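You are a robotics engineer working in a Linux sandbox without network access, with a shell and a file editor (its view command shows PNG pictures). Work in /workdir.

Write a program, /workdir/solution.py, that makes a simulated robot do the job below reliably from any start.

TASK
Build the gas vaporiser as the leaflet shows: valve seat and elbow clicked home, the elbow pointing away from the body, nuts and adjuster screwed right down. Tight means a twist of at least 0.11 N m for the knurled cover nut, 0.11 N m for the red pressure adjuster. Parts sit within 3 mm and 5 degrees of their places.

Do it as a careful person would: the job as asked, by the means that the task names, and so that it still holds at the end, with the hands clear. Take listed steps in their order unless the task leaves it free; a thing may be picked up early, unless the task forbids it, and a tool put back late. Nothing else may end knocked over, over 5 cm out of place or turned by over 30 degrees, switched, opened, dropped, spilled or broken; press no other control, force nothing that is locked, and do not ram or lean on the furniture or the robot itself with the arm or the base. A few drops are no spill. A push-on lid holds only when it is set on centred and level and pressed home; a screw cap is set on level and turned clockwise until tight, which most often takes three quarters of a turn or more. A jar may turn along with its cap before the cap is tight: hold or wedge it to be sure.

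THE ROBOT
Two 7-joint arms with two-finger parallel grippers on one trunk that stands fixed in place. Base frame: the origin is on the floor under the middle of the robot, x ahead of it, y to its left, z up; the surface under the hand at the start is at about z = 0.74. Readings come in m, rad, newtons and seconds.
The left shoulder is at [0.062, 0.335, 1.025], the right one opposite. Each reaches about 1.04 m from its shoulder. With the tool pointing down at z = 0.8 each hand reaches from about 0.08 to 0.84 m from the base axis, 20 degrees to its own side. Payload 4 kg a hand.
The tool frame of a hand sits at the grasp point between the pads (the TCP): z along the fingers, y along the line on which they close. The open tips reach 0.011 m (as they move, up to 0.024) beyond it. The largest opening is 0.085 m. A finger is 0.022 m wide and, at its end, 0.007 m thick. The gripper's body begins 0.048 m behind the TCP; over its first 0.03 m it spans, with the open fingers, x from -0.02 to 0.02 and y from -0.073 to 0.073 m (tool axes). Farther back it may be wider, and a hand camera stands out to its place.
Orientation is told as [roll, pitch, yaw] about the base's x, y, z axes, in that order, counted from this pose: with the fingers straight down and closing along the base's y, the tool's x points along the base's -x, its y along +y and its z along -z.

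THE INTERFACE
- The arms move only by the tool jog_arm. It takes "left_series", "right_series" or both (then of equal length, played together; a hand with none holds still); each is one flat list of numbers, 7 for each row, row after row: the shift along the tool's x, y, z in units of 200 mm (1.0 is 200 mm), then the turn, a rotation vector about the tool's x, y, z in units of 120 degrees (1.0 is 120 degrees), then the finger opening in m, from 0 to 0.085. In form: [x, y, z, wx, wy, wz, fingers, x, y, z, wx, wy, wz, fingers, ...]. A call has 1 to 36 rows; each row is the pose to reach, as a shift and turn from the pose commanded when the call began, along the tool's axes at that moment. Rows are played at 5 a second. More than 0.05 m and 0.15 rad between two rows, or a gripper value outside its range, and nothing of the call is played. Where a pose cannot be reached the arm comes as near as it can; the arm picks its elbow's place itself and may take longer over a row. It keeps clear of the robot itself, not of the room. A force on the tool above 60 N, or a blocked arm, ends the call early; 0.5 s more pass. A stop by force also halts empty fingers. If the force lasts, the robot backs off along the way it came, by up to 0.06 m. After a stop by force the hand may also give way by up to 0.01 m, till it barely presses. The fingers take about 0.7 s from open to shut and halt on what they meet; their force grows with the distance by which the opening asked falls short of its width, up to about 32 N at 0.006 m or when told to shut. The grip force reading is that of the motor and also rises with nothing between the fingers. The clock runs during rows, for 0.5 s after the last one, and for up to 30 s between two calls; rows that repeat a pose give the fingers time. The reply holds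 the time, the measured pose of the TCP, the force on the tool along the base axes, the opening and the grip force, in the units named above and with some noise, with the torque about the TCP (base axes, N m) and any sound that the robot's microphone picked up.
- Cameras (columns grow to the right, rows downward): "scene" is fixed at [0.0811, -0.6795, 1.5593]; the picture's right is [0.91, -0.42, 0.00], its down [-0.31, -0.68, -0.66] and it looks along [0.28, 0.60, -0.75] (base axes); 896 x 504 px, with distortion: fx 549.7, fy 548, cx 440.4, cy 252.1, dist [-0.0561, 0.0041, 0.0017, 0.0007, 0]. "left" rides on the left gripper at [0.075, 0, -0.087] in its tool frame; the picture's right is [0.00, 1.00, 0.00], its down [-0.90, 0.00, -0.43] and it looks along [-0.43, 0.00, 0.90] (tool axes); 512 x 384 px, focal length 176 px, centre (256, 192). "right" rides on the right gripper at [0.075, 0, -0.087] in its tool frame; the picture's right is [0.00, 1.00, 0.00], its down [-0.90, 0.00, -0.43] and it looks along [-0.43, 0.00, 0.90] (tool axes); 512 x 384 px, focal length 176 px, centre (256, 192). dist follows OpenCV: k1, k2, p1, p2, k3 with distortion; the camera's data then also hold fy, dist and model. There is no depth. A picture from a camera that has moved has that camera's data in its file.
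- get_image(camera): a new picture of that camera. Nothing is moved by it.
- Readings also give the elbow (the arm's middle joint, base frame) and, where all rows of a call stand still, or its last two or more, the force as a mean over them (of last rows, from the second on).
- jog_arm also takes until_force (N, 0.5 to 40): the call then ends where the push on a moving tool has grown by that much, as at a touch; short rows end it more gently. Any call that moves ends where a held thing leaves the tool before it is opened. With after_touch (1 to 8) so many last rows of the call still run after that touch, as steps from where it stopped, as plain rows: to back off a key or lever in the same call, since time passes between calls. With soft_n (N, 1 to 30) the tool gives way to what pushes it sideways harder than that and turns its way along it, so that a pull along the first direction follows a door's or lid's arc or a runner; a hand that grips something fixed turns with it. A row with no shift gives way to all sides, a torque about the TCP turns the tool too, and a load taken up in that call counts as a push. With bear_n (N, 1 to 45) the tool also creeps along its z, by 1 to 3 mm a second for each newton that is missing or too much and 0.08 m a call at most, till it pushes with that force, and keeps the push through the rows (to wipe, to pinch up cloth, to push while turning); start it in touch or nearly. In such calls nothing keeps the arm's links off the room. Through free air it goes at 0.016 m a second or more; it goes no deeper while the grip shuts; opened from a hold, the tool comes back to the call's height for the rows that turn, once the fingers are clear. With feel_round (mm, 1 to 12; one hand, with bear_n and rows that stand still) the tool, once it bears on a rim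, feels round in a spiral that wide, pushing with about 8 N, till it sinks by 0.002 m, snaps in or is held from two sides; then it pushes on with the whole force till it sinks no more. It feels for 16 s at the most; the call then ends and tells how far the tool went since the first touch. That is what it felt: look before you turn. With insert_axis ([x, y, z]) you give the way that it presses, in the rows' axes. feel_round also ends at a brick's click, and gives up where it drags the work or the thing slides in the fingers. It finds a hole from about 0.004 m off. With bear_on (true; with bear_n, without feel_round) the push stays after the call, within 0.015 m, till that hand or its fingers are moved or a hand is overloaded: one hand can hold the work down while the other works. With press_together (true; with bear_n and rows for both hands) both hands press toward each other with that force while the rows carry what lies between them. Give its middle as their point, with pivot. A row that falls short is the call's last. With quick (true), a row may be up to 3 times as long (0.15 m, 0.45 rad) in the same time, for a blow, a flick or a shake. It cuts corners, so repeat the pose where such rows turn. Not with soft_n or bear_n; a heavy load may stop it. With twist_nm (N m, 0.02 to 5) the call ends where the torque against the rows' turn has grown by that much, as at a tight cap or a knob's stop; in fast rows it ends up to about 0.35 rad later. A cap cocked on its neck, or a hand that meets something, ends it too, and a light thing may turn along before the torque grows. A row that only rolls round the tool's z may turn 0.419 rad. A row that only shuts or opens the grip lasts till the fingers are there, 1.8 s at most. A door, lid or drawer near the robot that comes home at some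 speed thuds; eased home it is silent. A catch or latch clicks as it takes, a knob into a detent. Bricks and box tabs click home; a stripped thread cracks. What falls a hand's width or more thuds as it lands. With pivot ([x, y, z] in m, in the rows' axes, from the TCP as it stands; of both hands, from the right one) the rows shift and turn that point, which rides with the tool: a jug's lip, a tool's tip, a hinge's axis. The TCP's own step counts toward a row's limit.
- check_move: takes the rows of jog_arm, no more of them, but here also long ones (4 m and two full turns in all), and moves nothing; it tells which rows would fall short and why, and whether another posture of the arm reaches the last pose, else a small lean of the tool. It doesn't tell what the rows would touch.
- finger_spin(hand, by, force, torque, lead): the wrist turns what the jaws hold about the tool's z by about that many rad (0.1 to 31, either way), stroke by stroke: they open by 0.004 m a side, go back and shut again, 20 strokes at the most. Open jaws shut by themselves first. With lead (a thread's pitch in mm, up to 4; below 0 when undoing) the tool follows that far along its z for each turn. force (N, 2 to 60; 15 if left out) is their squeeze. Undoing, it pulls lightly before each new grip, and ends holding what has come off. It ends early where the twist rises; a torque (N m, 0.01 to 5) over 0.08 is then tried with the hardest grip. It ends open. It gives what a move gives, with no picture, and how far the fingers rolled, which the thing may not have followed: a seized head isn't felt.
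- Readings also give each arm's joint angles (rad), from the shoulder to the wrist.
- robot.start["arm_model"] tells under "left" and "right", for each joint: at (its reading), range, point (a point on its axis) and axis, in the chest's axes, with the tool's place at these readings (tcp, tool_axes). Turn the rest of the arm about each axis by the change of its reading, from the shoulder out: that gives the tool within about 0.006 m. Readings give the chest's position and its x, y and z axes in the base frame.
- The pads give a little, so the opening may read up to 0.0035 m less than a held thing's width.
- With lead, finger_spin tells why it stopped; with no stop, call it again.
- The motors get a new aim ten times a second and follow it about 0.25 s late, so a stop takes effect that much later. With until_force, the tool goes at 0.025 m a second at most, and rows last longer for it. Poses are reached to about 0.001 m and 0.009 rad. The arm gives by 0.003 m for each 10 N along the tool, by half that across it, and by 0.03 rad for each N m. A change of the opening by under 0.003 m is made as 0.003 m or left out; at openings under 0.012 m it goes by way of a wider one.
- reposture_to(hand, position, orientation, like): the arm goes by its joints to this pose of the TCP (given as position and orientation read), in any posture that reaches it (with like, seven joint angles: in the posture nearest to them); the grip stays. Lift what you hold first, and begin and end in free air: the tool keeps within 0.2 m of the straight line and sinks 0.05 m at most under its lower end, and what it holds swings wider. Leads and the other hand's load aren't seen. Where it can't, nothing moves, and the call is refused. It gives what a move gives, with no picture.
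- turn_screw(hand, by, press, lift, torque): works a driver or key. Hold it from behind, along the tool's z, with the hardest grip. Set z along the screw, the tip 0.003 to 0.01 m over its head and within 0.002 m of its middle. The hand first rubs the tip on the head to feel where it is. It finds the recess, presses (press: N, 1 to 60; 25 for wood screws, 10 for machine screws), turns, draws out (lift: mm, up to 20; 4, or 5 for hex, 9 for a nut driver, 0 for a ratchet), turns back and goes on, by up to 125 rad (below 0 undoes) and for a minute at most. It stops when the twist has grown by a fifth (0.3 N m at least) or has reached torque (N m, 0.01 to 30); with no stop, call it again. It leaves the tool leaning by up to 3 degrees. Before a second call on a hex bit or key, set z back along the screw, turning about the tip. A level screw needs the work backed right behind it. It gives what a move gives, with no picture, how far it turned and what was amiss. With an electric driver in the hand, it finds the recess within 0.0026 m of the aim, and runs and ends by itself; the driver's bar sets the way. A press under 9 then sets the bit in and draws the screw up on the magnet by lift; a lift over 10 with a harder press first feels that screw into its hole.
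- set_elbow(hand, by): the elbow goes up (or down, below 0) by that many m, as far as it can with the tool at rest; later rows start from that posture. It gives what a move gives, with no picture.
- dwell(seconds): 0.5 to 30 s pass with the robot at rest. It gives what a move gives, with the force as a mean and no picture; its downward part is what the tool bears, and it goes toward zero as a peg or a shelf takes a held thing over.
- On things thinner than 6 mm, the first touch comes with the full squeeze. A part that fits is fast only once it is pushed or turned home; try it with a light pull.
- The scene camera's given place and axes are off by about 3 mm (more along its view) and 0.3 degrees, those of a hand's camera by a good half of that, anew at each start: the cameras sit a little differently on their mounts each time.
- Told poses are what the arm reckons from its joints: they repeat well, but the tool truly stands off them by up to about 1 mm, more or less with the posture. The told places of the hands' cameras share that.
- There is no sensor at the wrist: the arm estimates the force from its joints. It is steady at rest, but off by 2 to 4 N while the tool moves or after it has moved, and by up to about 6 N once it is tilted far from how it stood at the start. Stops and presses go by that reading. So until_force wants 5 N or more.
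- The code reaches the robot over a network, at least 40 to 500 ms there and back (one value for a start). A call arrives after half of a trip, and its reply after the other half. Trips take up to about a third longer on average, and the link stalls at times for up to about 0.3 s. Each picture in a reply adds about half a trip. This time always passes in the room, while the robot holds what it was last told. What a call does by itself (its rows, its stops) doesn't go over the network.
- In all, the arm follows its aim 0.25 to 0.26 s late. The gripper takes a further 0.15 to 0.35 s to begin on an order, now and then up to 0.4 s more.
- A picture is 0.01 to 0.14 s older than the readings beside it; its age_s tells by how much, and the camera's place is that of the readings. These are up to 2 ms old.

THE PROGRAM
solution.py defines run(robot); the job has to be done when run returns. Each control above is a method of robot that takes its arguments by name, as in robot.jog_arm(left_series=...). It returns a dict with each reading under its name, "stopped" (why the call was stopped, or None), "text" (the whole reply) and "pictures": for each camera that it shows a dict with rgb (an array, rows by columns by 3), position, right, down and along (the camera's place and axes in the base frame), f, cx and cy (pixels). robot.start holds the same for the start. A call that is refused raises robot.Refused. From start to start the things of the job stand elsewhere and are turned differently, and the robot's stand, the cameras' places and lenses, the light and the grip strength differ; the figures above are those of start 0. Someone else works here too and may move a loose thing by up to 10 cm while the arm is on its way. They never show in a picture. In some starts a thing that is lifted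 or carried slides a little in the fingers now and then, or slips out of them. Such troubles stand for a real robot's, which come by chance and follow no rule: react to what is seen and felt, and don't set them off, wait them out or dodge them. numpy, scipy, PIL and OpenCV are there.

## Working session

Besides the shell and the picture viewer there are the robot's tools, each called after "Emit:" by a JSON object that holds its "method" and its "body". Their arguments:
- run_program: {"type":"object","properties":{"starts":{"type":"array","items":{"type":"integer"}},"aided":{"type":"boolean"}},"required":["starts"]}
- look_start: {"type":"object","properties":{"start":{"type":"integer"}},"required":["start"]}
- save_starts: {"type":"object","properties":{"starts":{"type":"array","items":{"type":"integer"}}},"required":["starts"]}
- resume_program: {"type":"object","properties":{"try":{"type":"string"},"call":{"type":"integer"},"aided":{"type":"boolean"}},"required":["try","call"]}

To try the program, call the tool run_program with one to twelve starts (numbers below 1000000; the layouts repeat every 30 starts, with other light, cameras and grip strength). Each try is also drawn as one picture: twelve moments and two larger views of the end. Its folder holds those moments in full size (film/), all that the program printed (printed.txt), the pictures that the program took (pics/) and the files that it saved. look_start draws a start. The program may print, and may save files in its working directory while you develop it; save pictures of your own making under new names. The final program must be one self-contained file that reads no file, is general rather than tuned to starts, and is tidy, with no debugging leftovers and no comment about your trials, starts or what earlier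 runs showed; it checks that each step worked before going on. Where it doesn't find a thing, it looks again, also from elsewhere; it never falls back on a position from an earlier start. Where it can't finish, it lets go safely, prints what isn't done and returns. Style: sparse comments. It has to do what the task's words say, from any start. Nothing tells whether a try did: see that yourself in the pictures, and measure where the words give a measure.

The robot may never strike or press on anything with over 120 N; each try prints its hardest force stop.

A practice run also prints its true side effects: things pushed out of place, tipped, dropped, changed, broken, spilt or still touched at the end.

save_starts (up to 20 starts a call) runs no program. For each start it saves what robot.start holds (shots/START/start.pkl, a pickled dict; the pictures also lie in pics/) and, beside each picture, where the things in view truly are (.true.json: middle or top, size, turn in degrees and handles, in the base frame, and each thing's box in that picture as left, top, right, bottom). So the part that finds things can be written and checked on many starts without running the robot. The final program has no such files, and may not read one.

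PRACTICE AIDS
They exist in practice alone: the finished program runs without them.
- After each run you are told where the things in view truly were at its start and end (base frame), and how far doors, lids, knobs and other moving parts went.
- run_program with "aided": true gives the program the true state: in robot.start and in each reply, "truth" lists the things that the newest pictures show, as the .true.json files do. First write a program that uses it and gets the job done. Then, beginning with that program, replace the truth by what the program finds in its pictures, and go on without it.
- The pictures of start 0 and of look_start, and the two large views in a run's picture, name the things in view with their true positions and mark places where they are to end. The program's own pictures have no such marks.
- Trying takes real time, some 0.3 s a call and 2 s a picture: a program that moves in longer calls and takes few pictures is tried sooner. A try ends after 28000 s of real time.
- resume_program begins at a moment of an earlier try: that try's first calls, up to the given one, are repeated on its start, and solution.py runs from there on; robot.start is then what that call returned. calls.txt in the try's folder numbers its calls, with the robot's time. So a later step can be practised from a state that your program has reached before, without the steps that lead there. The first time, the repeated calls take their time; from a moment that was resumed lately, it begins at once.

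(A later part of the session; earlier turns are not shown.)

```bash
cd /workdir && ls && wc -l src/*.py && cat src/a_core.py src/b_view.py
```

```text
dev
pics
runs
shots
solution.py
src
src_old
start0
v
  111 src/a_core.py
  277 src/b_view.py
  148 src/c_parts.py
  241 src/d_arm.py
  310 src/e_bench.py
  699 src/f_job.py
 1786 total
"""Builds the gas vaporiser in the order of its leaflet."""
import copy
import re
from itertools import product

import cv2
import numpy as np
from scipy import ndimage
from scipy.spatial.transform import Rotation

MM = 1e-3
TABLE = 0.74
EX, EY, EZ = np.eye(3)
TOOL_DOWN = np.diag([-1.0, 1.0, -1.0])
CAMERA_AT = np.array([0.075, 0.0, -0.087])
CAMERA_AXES = Rotation.from_euler('zy', [90, -25.5], degrees=True).as_matrix()
WRIST_AT = np.array([0.0, 0.0, -0.3095])
UPPER_ARM, FOREARM = 0.421, 0.314
WALL = 0.6  # the arm's joints stay on the near side of this y
rad = np.radians
norm = np.linalg.norm


class Setback(Exception):
    """Something did not go as planned; the step may be tried again."""


class Blocked(Setback):
    """The hand met something on a way that should have been free."""


class Stalled(Setback):
    """The arm does not get to a pose from the posture it is in."""


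class Dropped(Setback):
    """The part is neither in the fingers nor in its place."""

    def __init__(self, text, where):
        super().__init__(text)
        self.where = at_height(where, TABLE)


def rot(v):
    return cv2.Rodrigues(np.asarray(v, float))[0]


def rotvec(R):
    return Rotation.from_matrix(R).as_rotvec()


def rz(a):
    return rot([0.0, 0.0, a])


def wrap(a):
    return (a + np.pi) % (2 * np.pi) - np.pi


def unit(v):
    return v / norm(v)


def heading(v):
    return np.arctan2(v[1], v[0])


def flat(a):
    return np.array([np.cos(a), np.sin(a), 0.0])


def at_height(p, z):
    return np.array([p[0], p[1], z])


def down(yaw, pitch=0.0):
    return rz(yaw) @ rot([0.0, -pitch, 0.0]) @ TOOL_DOWN


def yaw_of(R):
    return heading(R[:, 1]) - np.pi / 2


def tip_reach(width):
    """How far the finger tips stand beyond the TCP at this opening."""
    return np.sqrt(0.0575 ** 2 - (width / 2 - 0.0055) ** 2) - 0.0334


class Pose:
    def __init__(self, p, R=None):
        self.p = np.array(p, float)
        self.R = np.eye(3) if R is None else np.array(R, float)

    def __matmul__(self, other):
        if isinstance(other, Pose):
            return Pose(self.p + self.R @ other.p, self.R @ other.R)
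        return np.asarray(other, float) @ self.R.T + self.p

    def inv(self):
        return Pose(-self.R.T @ self.p, self.R.T)

    def shifted(self, d):
        return Pose(self.p + d, self.R)

    @property
    def yaw(self):
        return heading(self.R[:, 0])


def pivoted(point, R):
    return Pose(point - R @ point, R)


# ---------------------------------------------------------------- pictures and model fitting

class View:
    """A hand camera's picture, with the tool's pose and opening at that moment."""

    def __init__(self, picture, width, mount):
        self.rgb = picture['rgb']
        self.f = picture['f']
        self.centre = np.array([picture['cx'], picture['cy']]) - 0.5
        axes = np.array([picture['right'], picture['down'], picture['along']]).T
        self.told = Pose(picture['position'], Rotation.from_matrix(axes).as_matrix())
        self.tool, self.width, self.mount = self.told @ Pose(CAMERA_AT, CAMERA_AXES).inv(), width, mount
        self.image = cv2.GaussianBlur(self.rgb.astype(np.float32), (0, 0), 0.6)
        self.level = float(np.median(self.image[:200].mean(2)))
        self.held = ()

    @property
    def camera(self):
        return self.told @ Pose(self.mount[:3], rot(self.mount[3:]))

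    def project(self, P):
        q = self.camera.inv() @ P
        return q[..., :2] / np.maximum(q[..., 2:], 1e-3) * self.f + self.centre

    def cast(self, uv, z=TABLE):
        """Where the lines of sight of pixels meet a height."""
        camera = self.camera
        ray = (uv - self.centre) / self.f @ camera.R[:, :2].T + camera.R[:, 2]
        return camera.p + ray * (z - camera.p[2]) / np.minimum(ray[..., 2:], -0.05)

    def sample(self, uv, mode=cv2.INTER_LINEAR):
        uv = np.asarray(uv, np.float32)
        if uv.ndim == 2:
            return self.sample(uv[None], mode)[0]
        return cv2.remap(self.image, uv[..., 0], uv[..., 1], mode, borderMode=cv2.BORDER_REPLICATE)

    def sees(self, P):
        """Which points lie in the picture and are not behind the gripper or what it holds."""
        uv = self.project(P)
        ok = np.all((uv > 4) & (uv < np.array(self.rgb.shape[1::-1]) - 5), axis=-1)
        ray = self.tool.inv() @ P - CAMERA_AT
        tip, half = tip_reach(self.width), self.width / 2
        for x in (0.013, 0.0, -0.012):
            t = (x - CAMERA_AT[0]) / np.minimum(ray[..., 0], -1e-6)
            y, rise = np.abs(t * ray[..., 1]), tip + 0.002 - (CAMERA_AT[2] + t * ray[..., 2])
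            finger = (y > half - 0.001) & (y < half + 0.011 + 1.1 * rise)
            ok &= ~((t < 1) & (rise > 0) & (finger | (rise > tip + 0.03)))
        for sphere in self.held:
            to = sphere[:3] - CAMERA_AT
            ok &= norm(np.cross(ray, to), axis=-1) > (sphere[3] + 0.003) * norm(ray, axis=-1)
        return ok

    def outline(self, shape, pose):
        """Visible edge points of a posed shape: in the room, in the picture, and their normals."""
        P, T = shape(pose.inv() @ self.camera.p)
        P, T = pose @ P, T @ pose.R.T
        ok = self.sees(P)
        P, T = P[ok], T[ok]
        uv = self.project(P)
        t = self.project(P + 1e-4 * T) - uv
        return P, uv, np.c_[t[:, 1], -t[:, 0]] / np.maximum(norm(t, axis=1), 1e-9)[:, None]

    def edges(self, uv, n, reach):
        """Offset along each normal to the likeliest edge, and that edge's contrast."""
        t = np.arange(-reach - 1, reach + 1.01, 0.5)
        profile = self.sample(uv[:, None] + n[:, None] * t[:, None], mode=cv2.INTER_CUBIC)
        g = norm(profile[:, 2:] - profile[:, :-2], axis=2) / self.level
        peaks = (g[:, 1:-1] >= g[:, 2:]) & (g[:, 1:-1] > g[:, :-2])
        score = peaks * np.sqrt(g[:, 1:-1]) * np.exp(-0.5 * (t[2:-2] / reach) ** 2)
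        i, k = score.argmax(1) + 1, np.arange(len(uv))
        a, b, c = g[k, i - 1], g[k, i], g[k, i + 1]
        return t[i + 1] + 0.25 * (a - c) / np.minimum(a - 2 * b + c, -1e-6), b * (score.max(1) > 0)

    def edge_score(self, uv, n):
        """Mean contrast across the given edge points (last but one axis), less that along them."""
        def step(d):
            return norm(self.sample(uv + 0.8 * d) - self.sample(uv - 0.8 * d), axis=-1) / self.level
        across, along = step(n), step(n[..., ::-1] * [1, -1])
        return (np.tanh(across / 0.25) - np.tanh(along / 0.25)).mean(-1)


def fit(views, shape, pose, sigma, reaches=(3, 3, 2, 1.5, 1.5), mount_sigma=None):
    """Moves a pose till the shape's edges lie on those of the pictures.

    sigma holds the prior spread of the shift and the turn along the pose's own axes (0: fixed).
    With mount_sigma the camera's place on the hand is refined too.
    Returns the pose and, from 0 to 1, how well the edges agree."""
    spread = np.r_[sigma, np.zeros(6) if mount_sigma is None else mount_sigma]
    free = spread > 0
    start, moved, score = pose, np.zeros(12), 0.0
    moved[6:] = views[0].mount
    for reach in reaches:
        rows, offsets, contrasts = [], [], []
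        for view in views:
            P, uv, n = view.outline(shape, pose)
            if len(P) < 4:
                continue
            offset, contrast = view.edges(uv, n, reach)
            camera = view.camera
            q = camera.inv() @ P
            gq = np.c_[n, -(n * q[:, :2]).sum(1) / q[:, 2]] * view.f / q[:, 2:]
            g = gq @ camera.R.T @ start.R
            rows.append(np.c_[g, np.cross((P - pose.p) @ start.R, g), -gq, -np.cross(q, gq)])
            offsets.append(offset)
            contrasts.append(contrast)
        if not rows:
            return pose, 0.0
        J, r, contrast = np.vstack(rows)[:, free], np.concatenate(offsets), np.concatenate(contrasts)
        prior = (0.6 / spread[free]) ** 2
        step = np.zeros(free.sum())
        for scale in reach * np.array([1, 0.5, 0.3, 0.25, 0.25]):
            w = np.clip(contrast / 0.04 - 1, 0, 1) / (1 + ((r - J @ step) / scale) ** 2)
            step = np.linalg.solve(J.T @ (J * w[:, None]) + np.diag(prior), J.T @ (w * r) - prior * moved[free])
        moved[free] += step
        pose = start @ Pose(moved[:3], rot(moved[3:6]))
        views[0].mount[:] = moved[6:]
        score = float(np.mean(np.tanh(contrast / 0.12) * np.exp(-0.5 * (r - J @ step) ** 2)))
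    return pose, score


def search(view, shape, pose, radius, turns=(0.0,)):
    """The best match of the shape among level shifts within the radius and the given turns."""
    pitch = 0.8 * norm(pose.p - view.camera.p) / view.f
    k = np.arange(-int(radius / pitch), int(radius / pitch) + 1) * pitch
    shifts = np.array([(x, y, 0) for x in k for y in k if np.hypot(x, y) <= radius])
    best, best_score = pose, -1.0
    for turn in turns:
        turned = Pose(pose.p, rz(turn) @ pose.R)
        P, uv, n = view.outline(shape, turned)
        if len(P) < 8:
            continue
        scores = view.edge_score(view.project(P + shifts[:, None]), n)
        if scores.max() > best_score:
            best, best_score = turned.shifted(shifts[scores.argmax()]), float(scores.max())
    return best, best_score


# Colours as they differ from the table's: log red/green, log green/blue, log brightness.
PALETTE = {'white': (-0.22, -0.25, 0.65), 'grey': (-0.2, -0.24, -0.1), 'dark': (-0.2, -0.3, -0.8),
           'brass': (-0.03, 0.28, -0.1), 'glint': (-0.13, 0.05, 0.6), 'bronze': (0.21, 0.13, -0.4),
           'red': (0.7, -0.1, -0.4), 'green': (-0.7, 0.1, 0.0), 'blue': (-0.55, -0.7, -1.0)}
SHADOW_TINT = (0.04, 0.1)


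class Patches:
    """Splits a picture into bare table and the patches that differ from it."""

    def __init__(self, view):
        self.view = view
        rows, columns = np.indices(view.rgb.shape[:2])
        self.spot = view.cast(np.dstack([columns, rows]))
        far = norm(self.spot - view.camera.p, axis=2) / (view.camera.p[2] - TABLE)
        self.seen = view.sees(self.spot) & (far < 2.2)
        red, green, blue = np.log(cv2.GaussianBlur(view.image, (0, 0), 0.7) + 6).transpose(2, 0, 1)
        tint = np.dstack([red - green, green - blue, green])
        wood = self.seen & (far < 1.5) & (self.spot[..., 0] > 0.3) & (np.abs(self.spot[..., 1]) < 0.65)
        if wood.sum() < 2000:
            wood = self.seen
        table = np.array([0.28, 0.4, np.median(green)])
        for within in (0.22, 0.1):
            like = wood & (norm(tint[..., :2] - table[:2], axis=2) < within)
            table = np.median(tint[like], axis=0) if like.any() else table
        tint -= table
        self.colour = np.argmin([norm((tint - c) * (1, 1, 0.25), axis=2) for c in PALETTE.values()], axis=0)
        around = cv2.medianBlur(np.uint8(np.clip(green * 40, 0, 255)), 51) / 40
        shade = np.maximum(-tint[..., 2:], 0)
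        off = np.minimum(norm(tint[..., :2], axis=2), norm(tint[..., :2] - shade * SHADOW_TINT, axis=2))
        odd = (off > 0.1 + 0.02 * shade[..., 0]) | (green - around > 0.3)
        self.odd = ndimage.binary_opening(ndimage.binary_closing(odd), np.ones((3, 3))) & self.seen
        self.bare = self.seen & ~self.odd
        nearby = cv2.medianBlur(np.uint8(np.clip(tint * 100 + 128, 0, 255)), 71) / 100 - 1.28
        self.sharp = (norm((tint - nearby)[..., :2], axis=2) > 0.12) | (green - around > 0.3)

    def has(self, names):
        return np.isin(self.colour, [list(PALETTE).index(name) for name in names.split()]) & self.odd

    def split(self, mask):
        """For each connected patch: its pixels, its area on the table and whether all of it is in view."""
        labels, _ = ndimage.label(ndimage.binary_opening(mask, np.ones((4, 4))))
        cut = set(labels[ndimage.binary_dilation(~self.seen)])
        for label in np.flatnonzero(np.bincount(labels.ravel())[1:] > 25) + 1:
            rows, columns = np.nonzero(labels == label)
            area = cv2.contourArea(hull(self.spot[rows, columns, :2]))
            yield (rows, columns), area, label not in cut

    def share(self, mask, P):
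        """The share of the visible points that fall on the mask; None if few are visible."""
        ok = self.view.sees(P)
        u, v = np.round(self.view.project(P[ok])).astype(int).T
        return float(mask[v, u].mean()) if ok.sum() > 0.7 * len(P) else None


def hull(points):
    return cv2.convexHull(np.float32(points))


def middle(outline):
    m = cv2.moments(outline)
    return np.array([m['m10'], m['m01']]) / max(m['m00'], 1e-9)


def overlap(a, b):
    common = cv2.intersectConvexConvex(a, b)[0]
    return common / max(cv2.contourArea(a) + cv2.contourArea(b) - common, 1e-9)


# Edge pieces, in mm; a shape is a function from the eye's place to points and tangents.

def ring(x, y, z, r, a0=0.0, a1=2 * np.pi, gap=2.0):
    n = max(6, int(r * (a1 - a0) / gap))
    a = a0 + (np.arange(n) + 0.5) / n * (a1 - a0)
    return np.c_[x + r * np.cos(a), y + r * np.sin(a), np.full(n, z)], np.c_[-np.sin(a), np.cos(a), 0 * a]


def line(a, b, gap=2.0):
    a, b = np.array(a, float), np.array(b, float)
    n = max(2, int(norm(b - a) / gap))
    return a + (np.arange(n)[:, None] + 0.5) / n * (b - a), np.tile(unit(b - a), (n, 1))


def join(pieces):
    return np.vstack([p for p, _ in pieces]) * MM, np.vstack([t for _, t in pieces])


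def posed(shape, offset):
    def moved(eye):
        P, T = shape(offset.inv() @ eye)
        return offset @ P, T @ offset.R.T
    return moved


class Solid:
    """A shape made of round rods (end, end, radius), with further circles (middle, axis, radius) on it."""

    def __init__(self, rods, circles=(), bore=0.0, gap=1.5):
        self.rods = [(np.array(a, float), np.array(b, float), r) for a, b, r in rods]
        self.bore, self.gap = bore, gap
        self.circles = [self.circle(np.array(c, float), np.array(axis, float), r) for c, axis, r in circles]

    def circle(self, middle, axis, r):
        u = unit(np.cross(axis, EY))
        frame = np.array([u, np.cross(axis, u), axis])
        P, T = ring(0, 0, 0, r, gap=min(self.gap, r / 4))
        return P @ frame + middle, T @ frame

    def hits(self, P, eye, shrink=0.0):
        """Which lines from the points to the eye pass through the solid."""
        ray, hit = eye - P, np.zeros(len(P), bool)
        for a, b, r in self.rods:
            axis = unit(b - a)
            along, rate = (P - a) @ axis, ray @ axis + 1e-9
            ends = np.sort([(shrink - along) / rate, (norm(b - a) - shrink - along) / rate], axis=0)
            o, d = P - a - along[:, None] * axis, ray - rate[:, None] * axis
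            dd = (d * d).sum(1) + 1e-9
            mid = -(o * d).sum(1) / dd
            half = mid ** 2 - ((o * o).sum(1) - (r - shrink) ** 2) / dd
            root = np.sqrt(np.maximum(half, 0))
            enters, leaves = np.maximum(np.maximum(mid - root, ends[0]), 0), np.minimum(mid + root, ends[1])
            widest = np.maximum(*(norm(o + t[:, None] * d, axis=1) for t in (enters, leaves)))
            hit |= (half > 0) & (leaves > enters) & (widest > self.bore + shrink)
        return hit

    def __call__(self, eye):
        eye, pieces = eye / MM, list(self.circles)
        for a, b, r in self.rods:
            axis = unit(b - a)
            d = eye - a - (eye - a) @ axis * axis
            if norm(d) > r + 15:
                c = r / norm(d)
                for side in (-1, 1):
                    e = r * (c * unit(d) + side * np.sqrt(1 - c * c) * np.cross(axis, unit(d)))
                    pieces.append(line(a + e, b + e, self.gap))
        P, T = join(pieces)
        seen = ~self.hits(P / MM, eye, 0.3)
        return P[seen], T[seen]
```

```bash
cd /workdir && cat src/c_parts.py src/d_arm.py
```

```text
# ---------------------------------------------------------------- the parts (mm; origin under the middle)

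STUDS = [(46, 46), (-46, -46), (-46, 46), (46, -46)]
FILTER_AT, SEAT_AT, SPIGOT_AT = (14, 28), (-26, 0), (82, 0)
RIM, LEDGE, SOCKET, FLOOR, STUD_TOP, LUG, SPIGOT_TOP = 44, 39, 17, 8, 57, 24, 38
COVER_FOOT, EAR = 41.5, 8.3
LEAFLET_WIDTH, LEAFLET_HEIGHT, LEAFLET_LEAN = 0.42, 0.27, 0.5


def seen_past(eye, pieces, z, r, inside):
    """Keeps the points whose line of sight crosses height z inside (or outside) radius r."""
    kept = []
    for P, T in pieces:
        t = np.clip((z - P[:, 2:]) / (eye[2] / MM - P[:, 2:]), 0, 1)
        ok = (norm((P + t * (eye / MM - P))[:, :2], axis=1) < r) == inside
        kept.append((P[ok], T[ok]))
    return kept


def body_shape(stage, nuts=()):
    """Edges of the body while it is 'empty', 'open' or 'covered', with nuts on some of its studs."""
    def shape(eye):
        x = SPIGOT_AT[0]
        outlet = [ring(x, 0, SPIGOT_TOP, 5), ring(x, 0, SPIGOT_TOP, 7.2), ring(x, 0, LUG, 14, -1.6, 1.6)]
        outlet += [line((62, y, LUG - 1), (78, y, LUG - 1)) for y in (-13, 13)]
        pieces = seen_past(eye, outlet, RIM + 6 * (stage == 'covered'), 59, False)
        if stage == 'covered':
            return join(pieces + cover_plate(eye, COVER_FOOT, nuts))
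        pieces += [ring(0, 0, RIM, 58, heading(s) + 0.16, heading(s) + 1.41, 3) for s in STUDS]
        pieces += [ring(*s, RIM, 9, heading(s) - 2, heading(s) + 2) for s in STUDS]
        if stage == 'empty':
            inner = [ring(0, 0, LEDGE, 46, gap=3)]
            inner += seen_past(eye, [ring(*FILTER_AT, SOCKET, 12), ring(*SEAT_AT, SOCKET, 10.8)], LEDGE, 45, True)
            pieces += seen_past(eye, inner, RIM, 52, True)
        return join(pieces)
    return shape


def body_bulk(stage):
    """The body as upright cylinders (x, y, radius, height)."""
    bulk = [(x, y, 6, RIM) for x, y, _ in ring(0, 0, 0, 52, gap=8)[0]]
    bulk += [(*s, r, h) for s in STUDS for r, h in ((9.5, RIM), (3, STUD_TOP))]
    bulk += [(x, y, 7.5, 32) for x in (-62, -72, -82) for y in (-14, 14)]
    bulk += [(*SPIGOT_AT, 7.5, SPIGOT_TOP), (*SPIGOT_AT, 14, LUG), (66, 0, 14, LUG), (0, 64, 9, 32), (0, 76, 5, 30)]
    if stage == 'empty':
        posts = [(x, y, 3.5, 36) for x in (-5, 0, 5) for y in (-9.5, 9.5)]
        return bulk + posts + [(0, 0, 50, FLOOR), (*FILTER_AT, 12, SOCKET), (*SEAT_AT, 11, SOCKET)]
    if stage == 'open':
        return bulk + [(0, 0, 52, 42), (0, 0, 8.5, 56)]
    ribs = [(*(r * flat(a)[:2]), 4, h) for a in rad([0, 90, 180, 270]) for r, h in ((27, 68), (35, 62), (43, 56))]
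    return bulk + ribs + [(0, 0, 58, 50), (0, 0, 22.5, 91)] + [(*s, 9.5, 50) for s in STUDS]


def cover_plate(eye, z, nuts=()):
    plate = [ring(0, 0, z + EAR, 57.5, heading(s) + 0.17, heading(s) + 1.4, 3) for s in STUDS]
    plate += [ring(*s, z + EAR + 12.8, 9.8) if s in nuts else ring(*s, z + EAR, 9.1, heading(s) - 2, heading(s) + 2)
              for s in STUDS]
    return seen_past(eye, seen_past(eye, plate, z + 49, 23, False), z + 28, 23, False)


def cover_shape(eye):
    holes = seen_past(eye, [ring(*s, EAR, 3.05) for s in STUDS], 49, 23, False)
    return join(cover_plate(eye, 0) + holes + [ring(0, 0, 49, 7.5), ring(0, 0, 49, 21.5, gap=4)])


def diaphragm_shape(eye):
    return join([ring(0, 0, 2, 52, gap=3), ring(0, 0, 3.3, 29.9, gap=3)])


def rocker_shape(eye):
    corners = [(-27.5, -5.9, 10), (27.5, -5.9, 10), (27.5, 5.9, 10), (-27.5, 5.9, 10)]
    pieces = [line(corners[i - 1], corners[i], 1.5) for i in range(4)]
    return join(pieces + [ring(-20.6, 0, 10, 4.35, gap=0.8)])


def turned(*steps, rings=(), rods=(), circles=(), bore=0.0):
    """A lathe-turned solid from its steps (foot, top, radius) and further rings (height, radius)."""
    rings = [(z, r) for z0, z1, r in steps for z in (z0, z1)] + list(rings)
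    return Solid([((0, 0, z0), (0, 0, z1), r) for z0, z1, r in steps] + list(rods),
                 [((0, 0, z), EZ, r) for z, r in rings] + list(circles), bore)


class Kind:
    """A sort of part: its edges, colours and size, and where the fingers take it (width, height of their tips).

    period is the turn after which it looks the same (None: round). It may be found upright or on its
    side; each posture is the part's pose over the spot on the table under its middle."""

    def __init__(self, name, shape, colours, radius, height, width, tips, period=None, rim=None, necked=False):
        self.name, self.shape, self.colours, self.period, self.rim = name, shape, colours, period, rim
        self.radius, self.height, self.width, self.tips = np.array([radius, height, width, tips]) * MM
        self.necked, self.flip = necked, Pose((0, 0, self.height), rot(np.pi * EX))
        self.turns = rad(np.arange(0, 360, period or 15))
        self.postures = [('upright', Pose((0, 0, 0)))]
        if isinstance(shape, Solid):
            for side in (1, -1) if period else (1,):
                R = rot(rad(9) * EY * bool(period)) @ rot(side * np.pi / 2 * EX)
                self.postures.append(('lying', Pose(self.width / 2 * EZ - self.height / 2 * R[:, 2], R)))


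BRASS = 'brass glint white'
BARB_AT, BARB_TIP = 21.7, 36
FILTER = Kind('filter', turned((0, 23, 7.8), rings=[(2.4, 7.8), (20.6, 7.8)]), 'bronze dark grey', 8, 23, 16, 14)
SEAT = Kind('valve seat', turned((0, 7, 6), (7, 15.6, 7.8), rings=[(16, 2.15), (0, 2.15)]), BRASS,
            8, 16, 16, 9, necked=True)
ROCKER = Kind('rocker', rocker_shape, BRASS, 28, 11, 12, 2.5, period=360)
DIAPHRAGM = Kind('diaphragm', diaphragm_shape, 'red', 52, 17, 17, 6, rim=(2, 52))
SPRING = Kind('spring', turned((1.7, 28.2, 12.3), rings=[(1.7, 9.2), (28.2, 9.2)], bore=9.2), 'blue',
              13, 30, 26, 14)
NYLON = Kind('spring seat', turned((0, 6, 8.5), (6, 13.2, 13.5)), 'white grey', 13.5, 14, 27, 7, necked=True)
COVER = Kind('cover', cover_shape, 'dark grey', 75, 49, 44, 30, period=90, rim=(EAR, 57.5))
NUT = Kind('nut', turned((0, 3.3, 7.5), (3.3, 12.8, 9.65), rings=[(13, 2.95), (0, 2.95)]), BRASS,
           10, 13, 20, 4, necked=True)
ADJUSTER = Kind('adjuster', turned((0, 9, 7), (9, 21.3, 12.6)), 'red', 13, 22, 26, 11.5, necked=True)
ELBOW = Kind('elbow', turned((0, 28.5, 12.9), rings=[(0, 9.3), (32, 9)],
                             rods=[((0, 0, BARB_AT), (BARB_TIP, 0, BARB_AT), 6.1)],
                             circles=[((x, 0, BARB_AT), EX, r)
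                                      for x, r in ((18.5, 6.4), (24.7, 6.4), (31, 6.4), (BARB_TIP, 4.8))]),
             'green', 37, 32, 26, 14, period=360)
KINDS = [FILTER, SEAT, ROCKER, DIAPHRAGM, SPRING, NYLON, COVER, NUT, ADJUSTER, ELBOW]


class Step:
    """A part's place in the body (mm): the heights of its foot where it enters, where it comes to rest and
    when it is home. sides holds the fingers to one line; shift moves them along the part."""

    def __init__(self, kind, at, entry, rest, home=None, yaw=0.0, sides=False, shift=0.0, lead=None):
        self.kind, self.at, self.yaw, self.shift, self.lead = kind, at, yaw, shift * MM, lead
        self.entry, self.rest, self.home = entry * MM, rest * MM, (home or rest) * MM
        self.turns = [0.0] if sides else kind.turns
        self.clicks = home is not None and lead is None

    def place(self, z, turn=0.0):
        return Pose((self.at[0] * MM, self.at[1] * MM, z), rz(self.yaw + turn))


STEPS = [Step(FILTER, FILTER_AT, SOCKET, 10, yaw=heading(FILTER_AT), sides=True, shift=-4),
         Step(SEAT, SEAT_AT, SOCKET, 12, 11, sides=True),
         Step(ROCKER, (-4.7, 0), 35, 27.7, shift=-13.5),
         Step(DIAPHRAGM, (0, 0), RIM, LEDGE),
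         Step(SPRING, (0, 0), 56, 42),
         Step(NYLON, (0, 0), 73, 66),
         Step(COVER, (0, 0), STUD_TOP, COVER_FOOT),
         *[Step(NUT, stud, STUD_TOP, 56, 50, lead=1.0) for stud in STUDS],
         Step(ADJUSTER, (0, 0), 91, 87, 81, lead=1.5),
         Step(ELBOW, SPIGOT_AT, SPIGOT_TOP, 25.5, LUG)]


# ---------------------------------------------------------------- one arm

def hand_spheres(opening):
    """The gripper, its camera and the wrist as spheres (x, y, z, radius) in the tool's frame."""
    tip, half, knuckle = tip_reach(opening), opening / 2, 0.043 + 0.14 * opening
    finger = np.array([(-0.006, half + 0.004, tip - 0.005, 0.006), (0.006, half + 0.004, tip - 0.005, 0.006),
                       (0, half + 0.007, tip - 0.02, 0.012), (0, half + 0.017, tip - 0.04, 0.014),
                       (0, (half + 0.017 + knuckle) / 2, -0.04, 0.016), (0, knuckle, -0.062, 0.02)])
    rest = [(0, 0, -0.085, 0.042), (0.07, 0, -0.1, 0.024), (0.04, 0, -0.11, 0.03)]
    rest += [(0, 0, z, 0.052) for z in np.arange(-0.14, -0.33, -0.045)]
    return np.vstack([finger, finger * (1, -1, 1, 1), rest])


def leaning(pose):
    return pose.R[2, 2] > -0.95


class Hold:
    """A part in the fingers: its pose in the tool's frame, and the tool's pose when it was taken."""

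    def __init__(self, thing, tool, width):
        self.thing, self.kind, self.taken, self.width = thing, thing.kind, tool, width
        self.pose = tool.inv() @ thing.pose

    @property
    def spheres(self):
        kind = self.kind
        if kind.rim:
            P = [ring(0, 0, 7, r, gap=14)[0] for r in np.arange(kind.rim[1] - 8, 0, -14)]
            P = np.vstack(P + [(*s, 7) for s in STUDS if kind is COVER]) * MM
            return np.c_[self.pose @ P, np.full(len(P), 0.008)]
        return np.r_[self.pose @ (0, 0, kind.height / 2), np.hypot(kind.radius, kind.height / 2)][None]


class Arm:
    def __init__(self, job, name):
        self.job, self.robot, self.name = job, job.robot, name
        self.side = 1 if name == 'left' else -1
        start = job.reading
        chest = Pose(start['chest position'], np.transpose(start['chest axes']))
        self.shoulder = chest @ start['arm_model'][name]['point'][1]
        self.parking = Pose((0.35, self.side * 0.48, 1.0), down(self.side * np.pi / 2))
        self.mount, self.offsets, self.hold = np.zeros(6), [np.zeros(3)], None
        self.aim, self.opening = self.tool, min(0.085, self.width)

    def read(self, what):
        return np.array(self.job.reading[f'{self.name}_{what}'])

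    @property
    def tool(self):
        """The measured pose, in the frame in which the camera's places are told."""
        R = Rotation.from_euler('xyz', self.read('orientation')).as_matrix() @ TOOL_DOWN
        return Pose(self.read('position') + np.median(self.offsets[-25:], axis=0), R)

    @property
    def width(self):
        return float(self.read('width'))

    @property
    def contorted(self):
        q = self.read('joint angles')
        return q[5] < 0.3 or max(abs(q[2]), abs(q[4])) > 1.3

    def bearing(self, p):
        return heading(np.asarray(p)[:2] - self.shoulder[:2])

    def stretch(self, pose):
        return norm(pose @ WRIST_AT - self.shoulder)

    def winding(self, pose):
        """The wrist's roll, counted from the middle of its range."""
        return wrap(yaw_of(pose.R) - self.bearing(pose @ WRIST_AT) - np.pi)

    def elbows(self, pose):
        """The elbow at its highest, and as far to the left as a leaning hand may take it."""
        stretch, fingers = self.stretch(pose), pose.R[:, 2]
        out = unit(pose @ WRIST_AT - self.shoulder)
        left = unit(np.cross(EZ, out))
        up = np.cross(out, left)
        along = (stretch ** 2 + UPPER_ARM ** 2 - FOREARM ** 2) / (2 * stretch)
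        swivel = min(np.pi / 2, np.arctan2(-fingers @ left, -fingers @ up) + 0.5)
        return [self.shoulder + along * out + np.sqrt(UPPER_ARM ** 2 - along ** 2) * side
                for side in (up, np.cos(swivel) * up + np.sin(swivel) * left)]

    def keeps_off_wall(self, pose):
        wrist = pose @ WRIST_AT
        return not leaning(pose) or (max(self.elbows(pose)[1][1], wrist[1] + 0.1) < WALL and wrist[0] < 0.72)

    def reaches(self, pose):
        if not 0.262 < self.stretch(pose) < 0.715 or abs(self.winding(pose)) > rad(152):
            return False
        bend = np.arccos(unit(pose @ WRIST_AT - self.elbows(pose)[0]) @ pose.R[:, 2])
        return not leaning(pose) or (0.45 < bend < 1.9 and self.keeps_off_wall(pose))

    def spheres(self, poses, opening=None):
        local = hand_spheres(self.opening if opening is None else opening)
        if self.hold:
            local = np.vstack([hand_spheres(self.hold.width), self.hold.spheres])
        return np.array([pose @ local[:, :3] for pose in poses]), local[:, 3]

    def look(self):
        view = View(self.robot.get_image(camera=self.name)['pictures'][self.name], self.width, self.mount)
        self.offsets.append(view.tool.p - self.read('position'))
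        if self.hold:
            view.held = self.hold.spheres
        return view

    def series(self, poses):
        rows = [self.aim.inv() @ pose for pose in poses]
        values = [v for row in rows for v in (*(row.p / 0.2), *(rotvec(row.R) / rad(120)), self.opening)]
        return {self.name + '_series': [float(v) for v in values]}

    def call(self, control, **arguments):
        """Runs a control that moves the arm; returns why it stopped, if it did."""
        try:
            self.job.reading = reply = control(**arguments)
        except self.robot.Refused as refusal:
            raise Setback(f'the {self.name} arm refused a move: {refusal}') from refusal
        self.job.clicks += bool(re.search('heard:.*(snap|click)', reply['text']))
        return reply['stopped']

    def play(self, poses, opening=None, **options):
        """Plays poses as rows; returns why the call stopped, if it did."""
        self.opening = self.opening if opening is None else float(np.clip(opening, 0, 0.085))
        stopped = self.call(self.robot.jog_arm, **self.series(poses), **options)
        self.aim = self.tool if stopped or 'bear_n' in options else poses[-1]
        if self.hold and (self.width < self.hold.width / 2 or 'left the tool' in (stopped or '')):
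            raise Dropped(f'the {self.hold.kind.name} slipped out of the fingers', self.tool.p)
        return stopped

    def steps(self, a, b, step=0.04, turn=0.13):
        """Poses from a to b; the yaw goes the way round that the wrist allows."""
        yaws = [self.bearing(x @ WRIST_AT) + np.pi + self.winding(x) for x in (a, b)]
        if abs(wrap(yaws[1] - yaws[0])) < 0.3:
            yaws[1] = yaws[0] + wrap(yaws[1] - yaws[0])
        lean = rz(-yaws[0]) @ a.R
        change = rotvec(rz(-yaws[1]) @ b.R @ lean.T)
        n = int(max(norm(b.p - a.p) / step, np.hypot(yaws[1] - yaws[0], norm(change)) / turn)) + 1
        return [Pose(a.p + k * (b.p - a.p), rz(yaws[0] + k * (yaws[1] - yaws[0])) @ rot(k * change) @ lean)
                for k in np.arange(1, n + 1) / n]

    def path(self, poses, step=0.04, turn=0.13):
        return [pose for a, b in zip(poses, poses[1:]) for pose in self.steps(a, b, step, turn)]

    def can_follow(self, targets):
        poses = self.path([self.aim, *targets], 0.25, 0.5)
        try:
            return 'every row is in reach' in self.robot.check_move(**self.series(poses))['text']
        except self.robot.Refused:
            return False

    def move(self, *targets, opening=None, step=0.04, **options):
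        poses = self.path([self.aim, *targets], step)
        while poses:
            limit = 0.7 if any(map(leaning, poses[:36])) else 2.9
            far_round = [norm(rotvec(self.aim.R.T @ pose.R)) > limit for pose in poses[:36]]
            n = far_round.index(True) if any(far_round) else len(far_round)
            stopped = self.play(poses[:n], opening, **options)
            if self.read('elbow')[1] > WALL - 0.06:
                self.call(self.robot.set_elbow, hand=self.name, by=0.12)
            if stopped:
                return stopped
            poses = poses[n:]
        return None

    def resync(self):
        """In free air the commanded pose is the measured one, give or take the joints' friction."""
        shift, turn = self.tool.p - self.aim.p, rotvec(self.tool.R @ self.aim.R.T)
        far = norm(shift) > 0.002 or norm(turn) > 0.014
        share = 1.0 if far else 0.3
        self.aim = Pose(self.aim.p + share * shift, rot(share * turn) @ self.aim.R)
        return far

    def go(self, *targets, **options):
        """A move through free air that has to arrive."""
        for _ in range(3):
            stopped = self.move(*targets, **options)
            if stopped:
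                raise Blocked(f'the {self.name} arm was stopped: {stopped}')
            if not self.resync():
                return
            targets = targets[-1:]
        if norm(self.tool.p - targets[-1].p) > 0.005 or norm(rotvec(self.tool.R.T @ targets[-1].R)) > 0.05:
            raise Stalled(f'the {self.name} arm does not reach its pose')

    def rise(self, by):
        self.go(self.aim.shifted(by * EZ), step=0.02)

    def feel(self, goal, force=7, step=0.005):
        """Moves slowly towards a pose; returns whether it touched something first."""
        return self.move(goal, step=step, until_force=force) is not None

    def bear(self, force, **options):
        self.play([self.aim] * 8, bear_n=force, **options)

    def ease(self):
        """Takes the push off the tool."""
        push = self.read('contact_force')[2]
        if push > 5:
            self.play([self.aim.shifted(0.0003 * (push - 3) * EZ)] * 2)
        self.aim = self.tool

    def grip(self, opening):
        self.play([self.aim], opening)

    def release(self, by):
        self.hold = None
        self.grip(self.width + by)

    def settle(self, goal, point, tolerance=0.00025):
        """Comes down to a pose till a point of the tool is sideways exactly where it would be there."""
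        want, aim = goal @ point, goal
        for attempt in range(5):
            above = aim.shifted(0.004 * EZ)
            if self.move(above, above, aim):
                raise Setback(f'the {self.name} arm was stopped on its way down')
            error = want - self.tool @ point
            if norm(error[:2]) < tolerance * (1 + 0.25 * attempt):
                break
            aim = aim.shifted(error * (0.9 if attempt == 0 else 0.6))

    def spin(self, by, torque, lead):
        """Turns what is between the jaws clockwise; returns how far, and whether the twist was reached."""
        self.hold = None
        stopped = self.call(self.robot.finger_spin, hand=self.name, by=by, force=20, torque=torque, lead=lead)
        self.aim, self.opening = self.tool, self.width
        if self.width < 0.012:
            raise Setback('there is nothing between the jaws to turn')
        rolled = re.search(r'fingers rolled: (-?[\d.]+)', self.job.reading['text'])
        return float(rolled.group(1)) if rolled else 0.0, 'twist' in (stopped or '')

    def repose(self, pose):
        """Goes by the joints to a pose high over the table, into the posture with the elbow up."""
        like = [-self.side * self.bearing(pose @ WRIST_AT), 0.5, 0.0, 1.7, 0.0, 0.95, -self.side * self.winding(pose)]
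        angles = Rotation.from_matrix(pose.R @ TOOL_DOWN).as_euler('xyz')
        self.call(self.robot.reposture_to, hand=self.name, position=pose.p.tolist(), orientation=angles.tolist(),
                  like=[float(v) for v in like])
        self.aim = pose
        self.resync()
```

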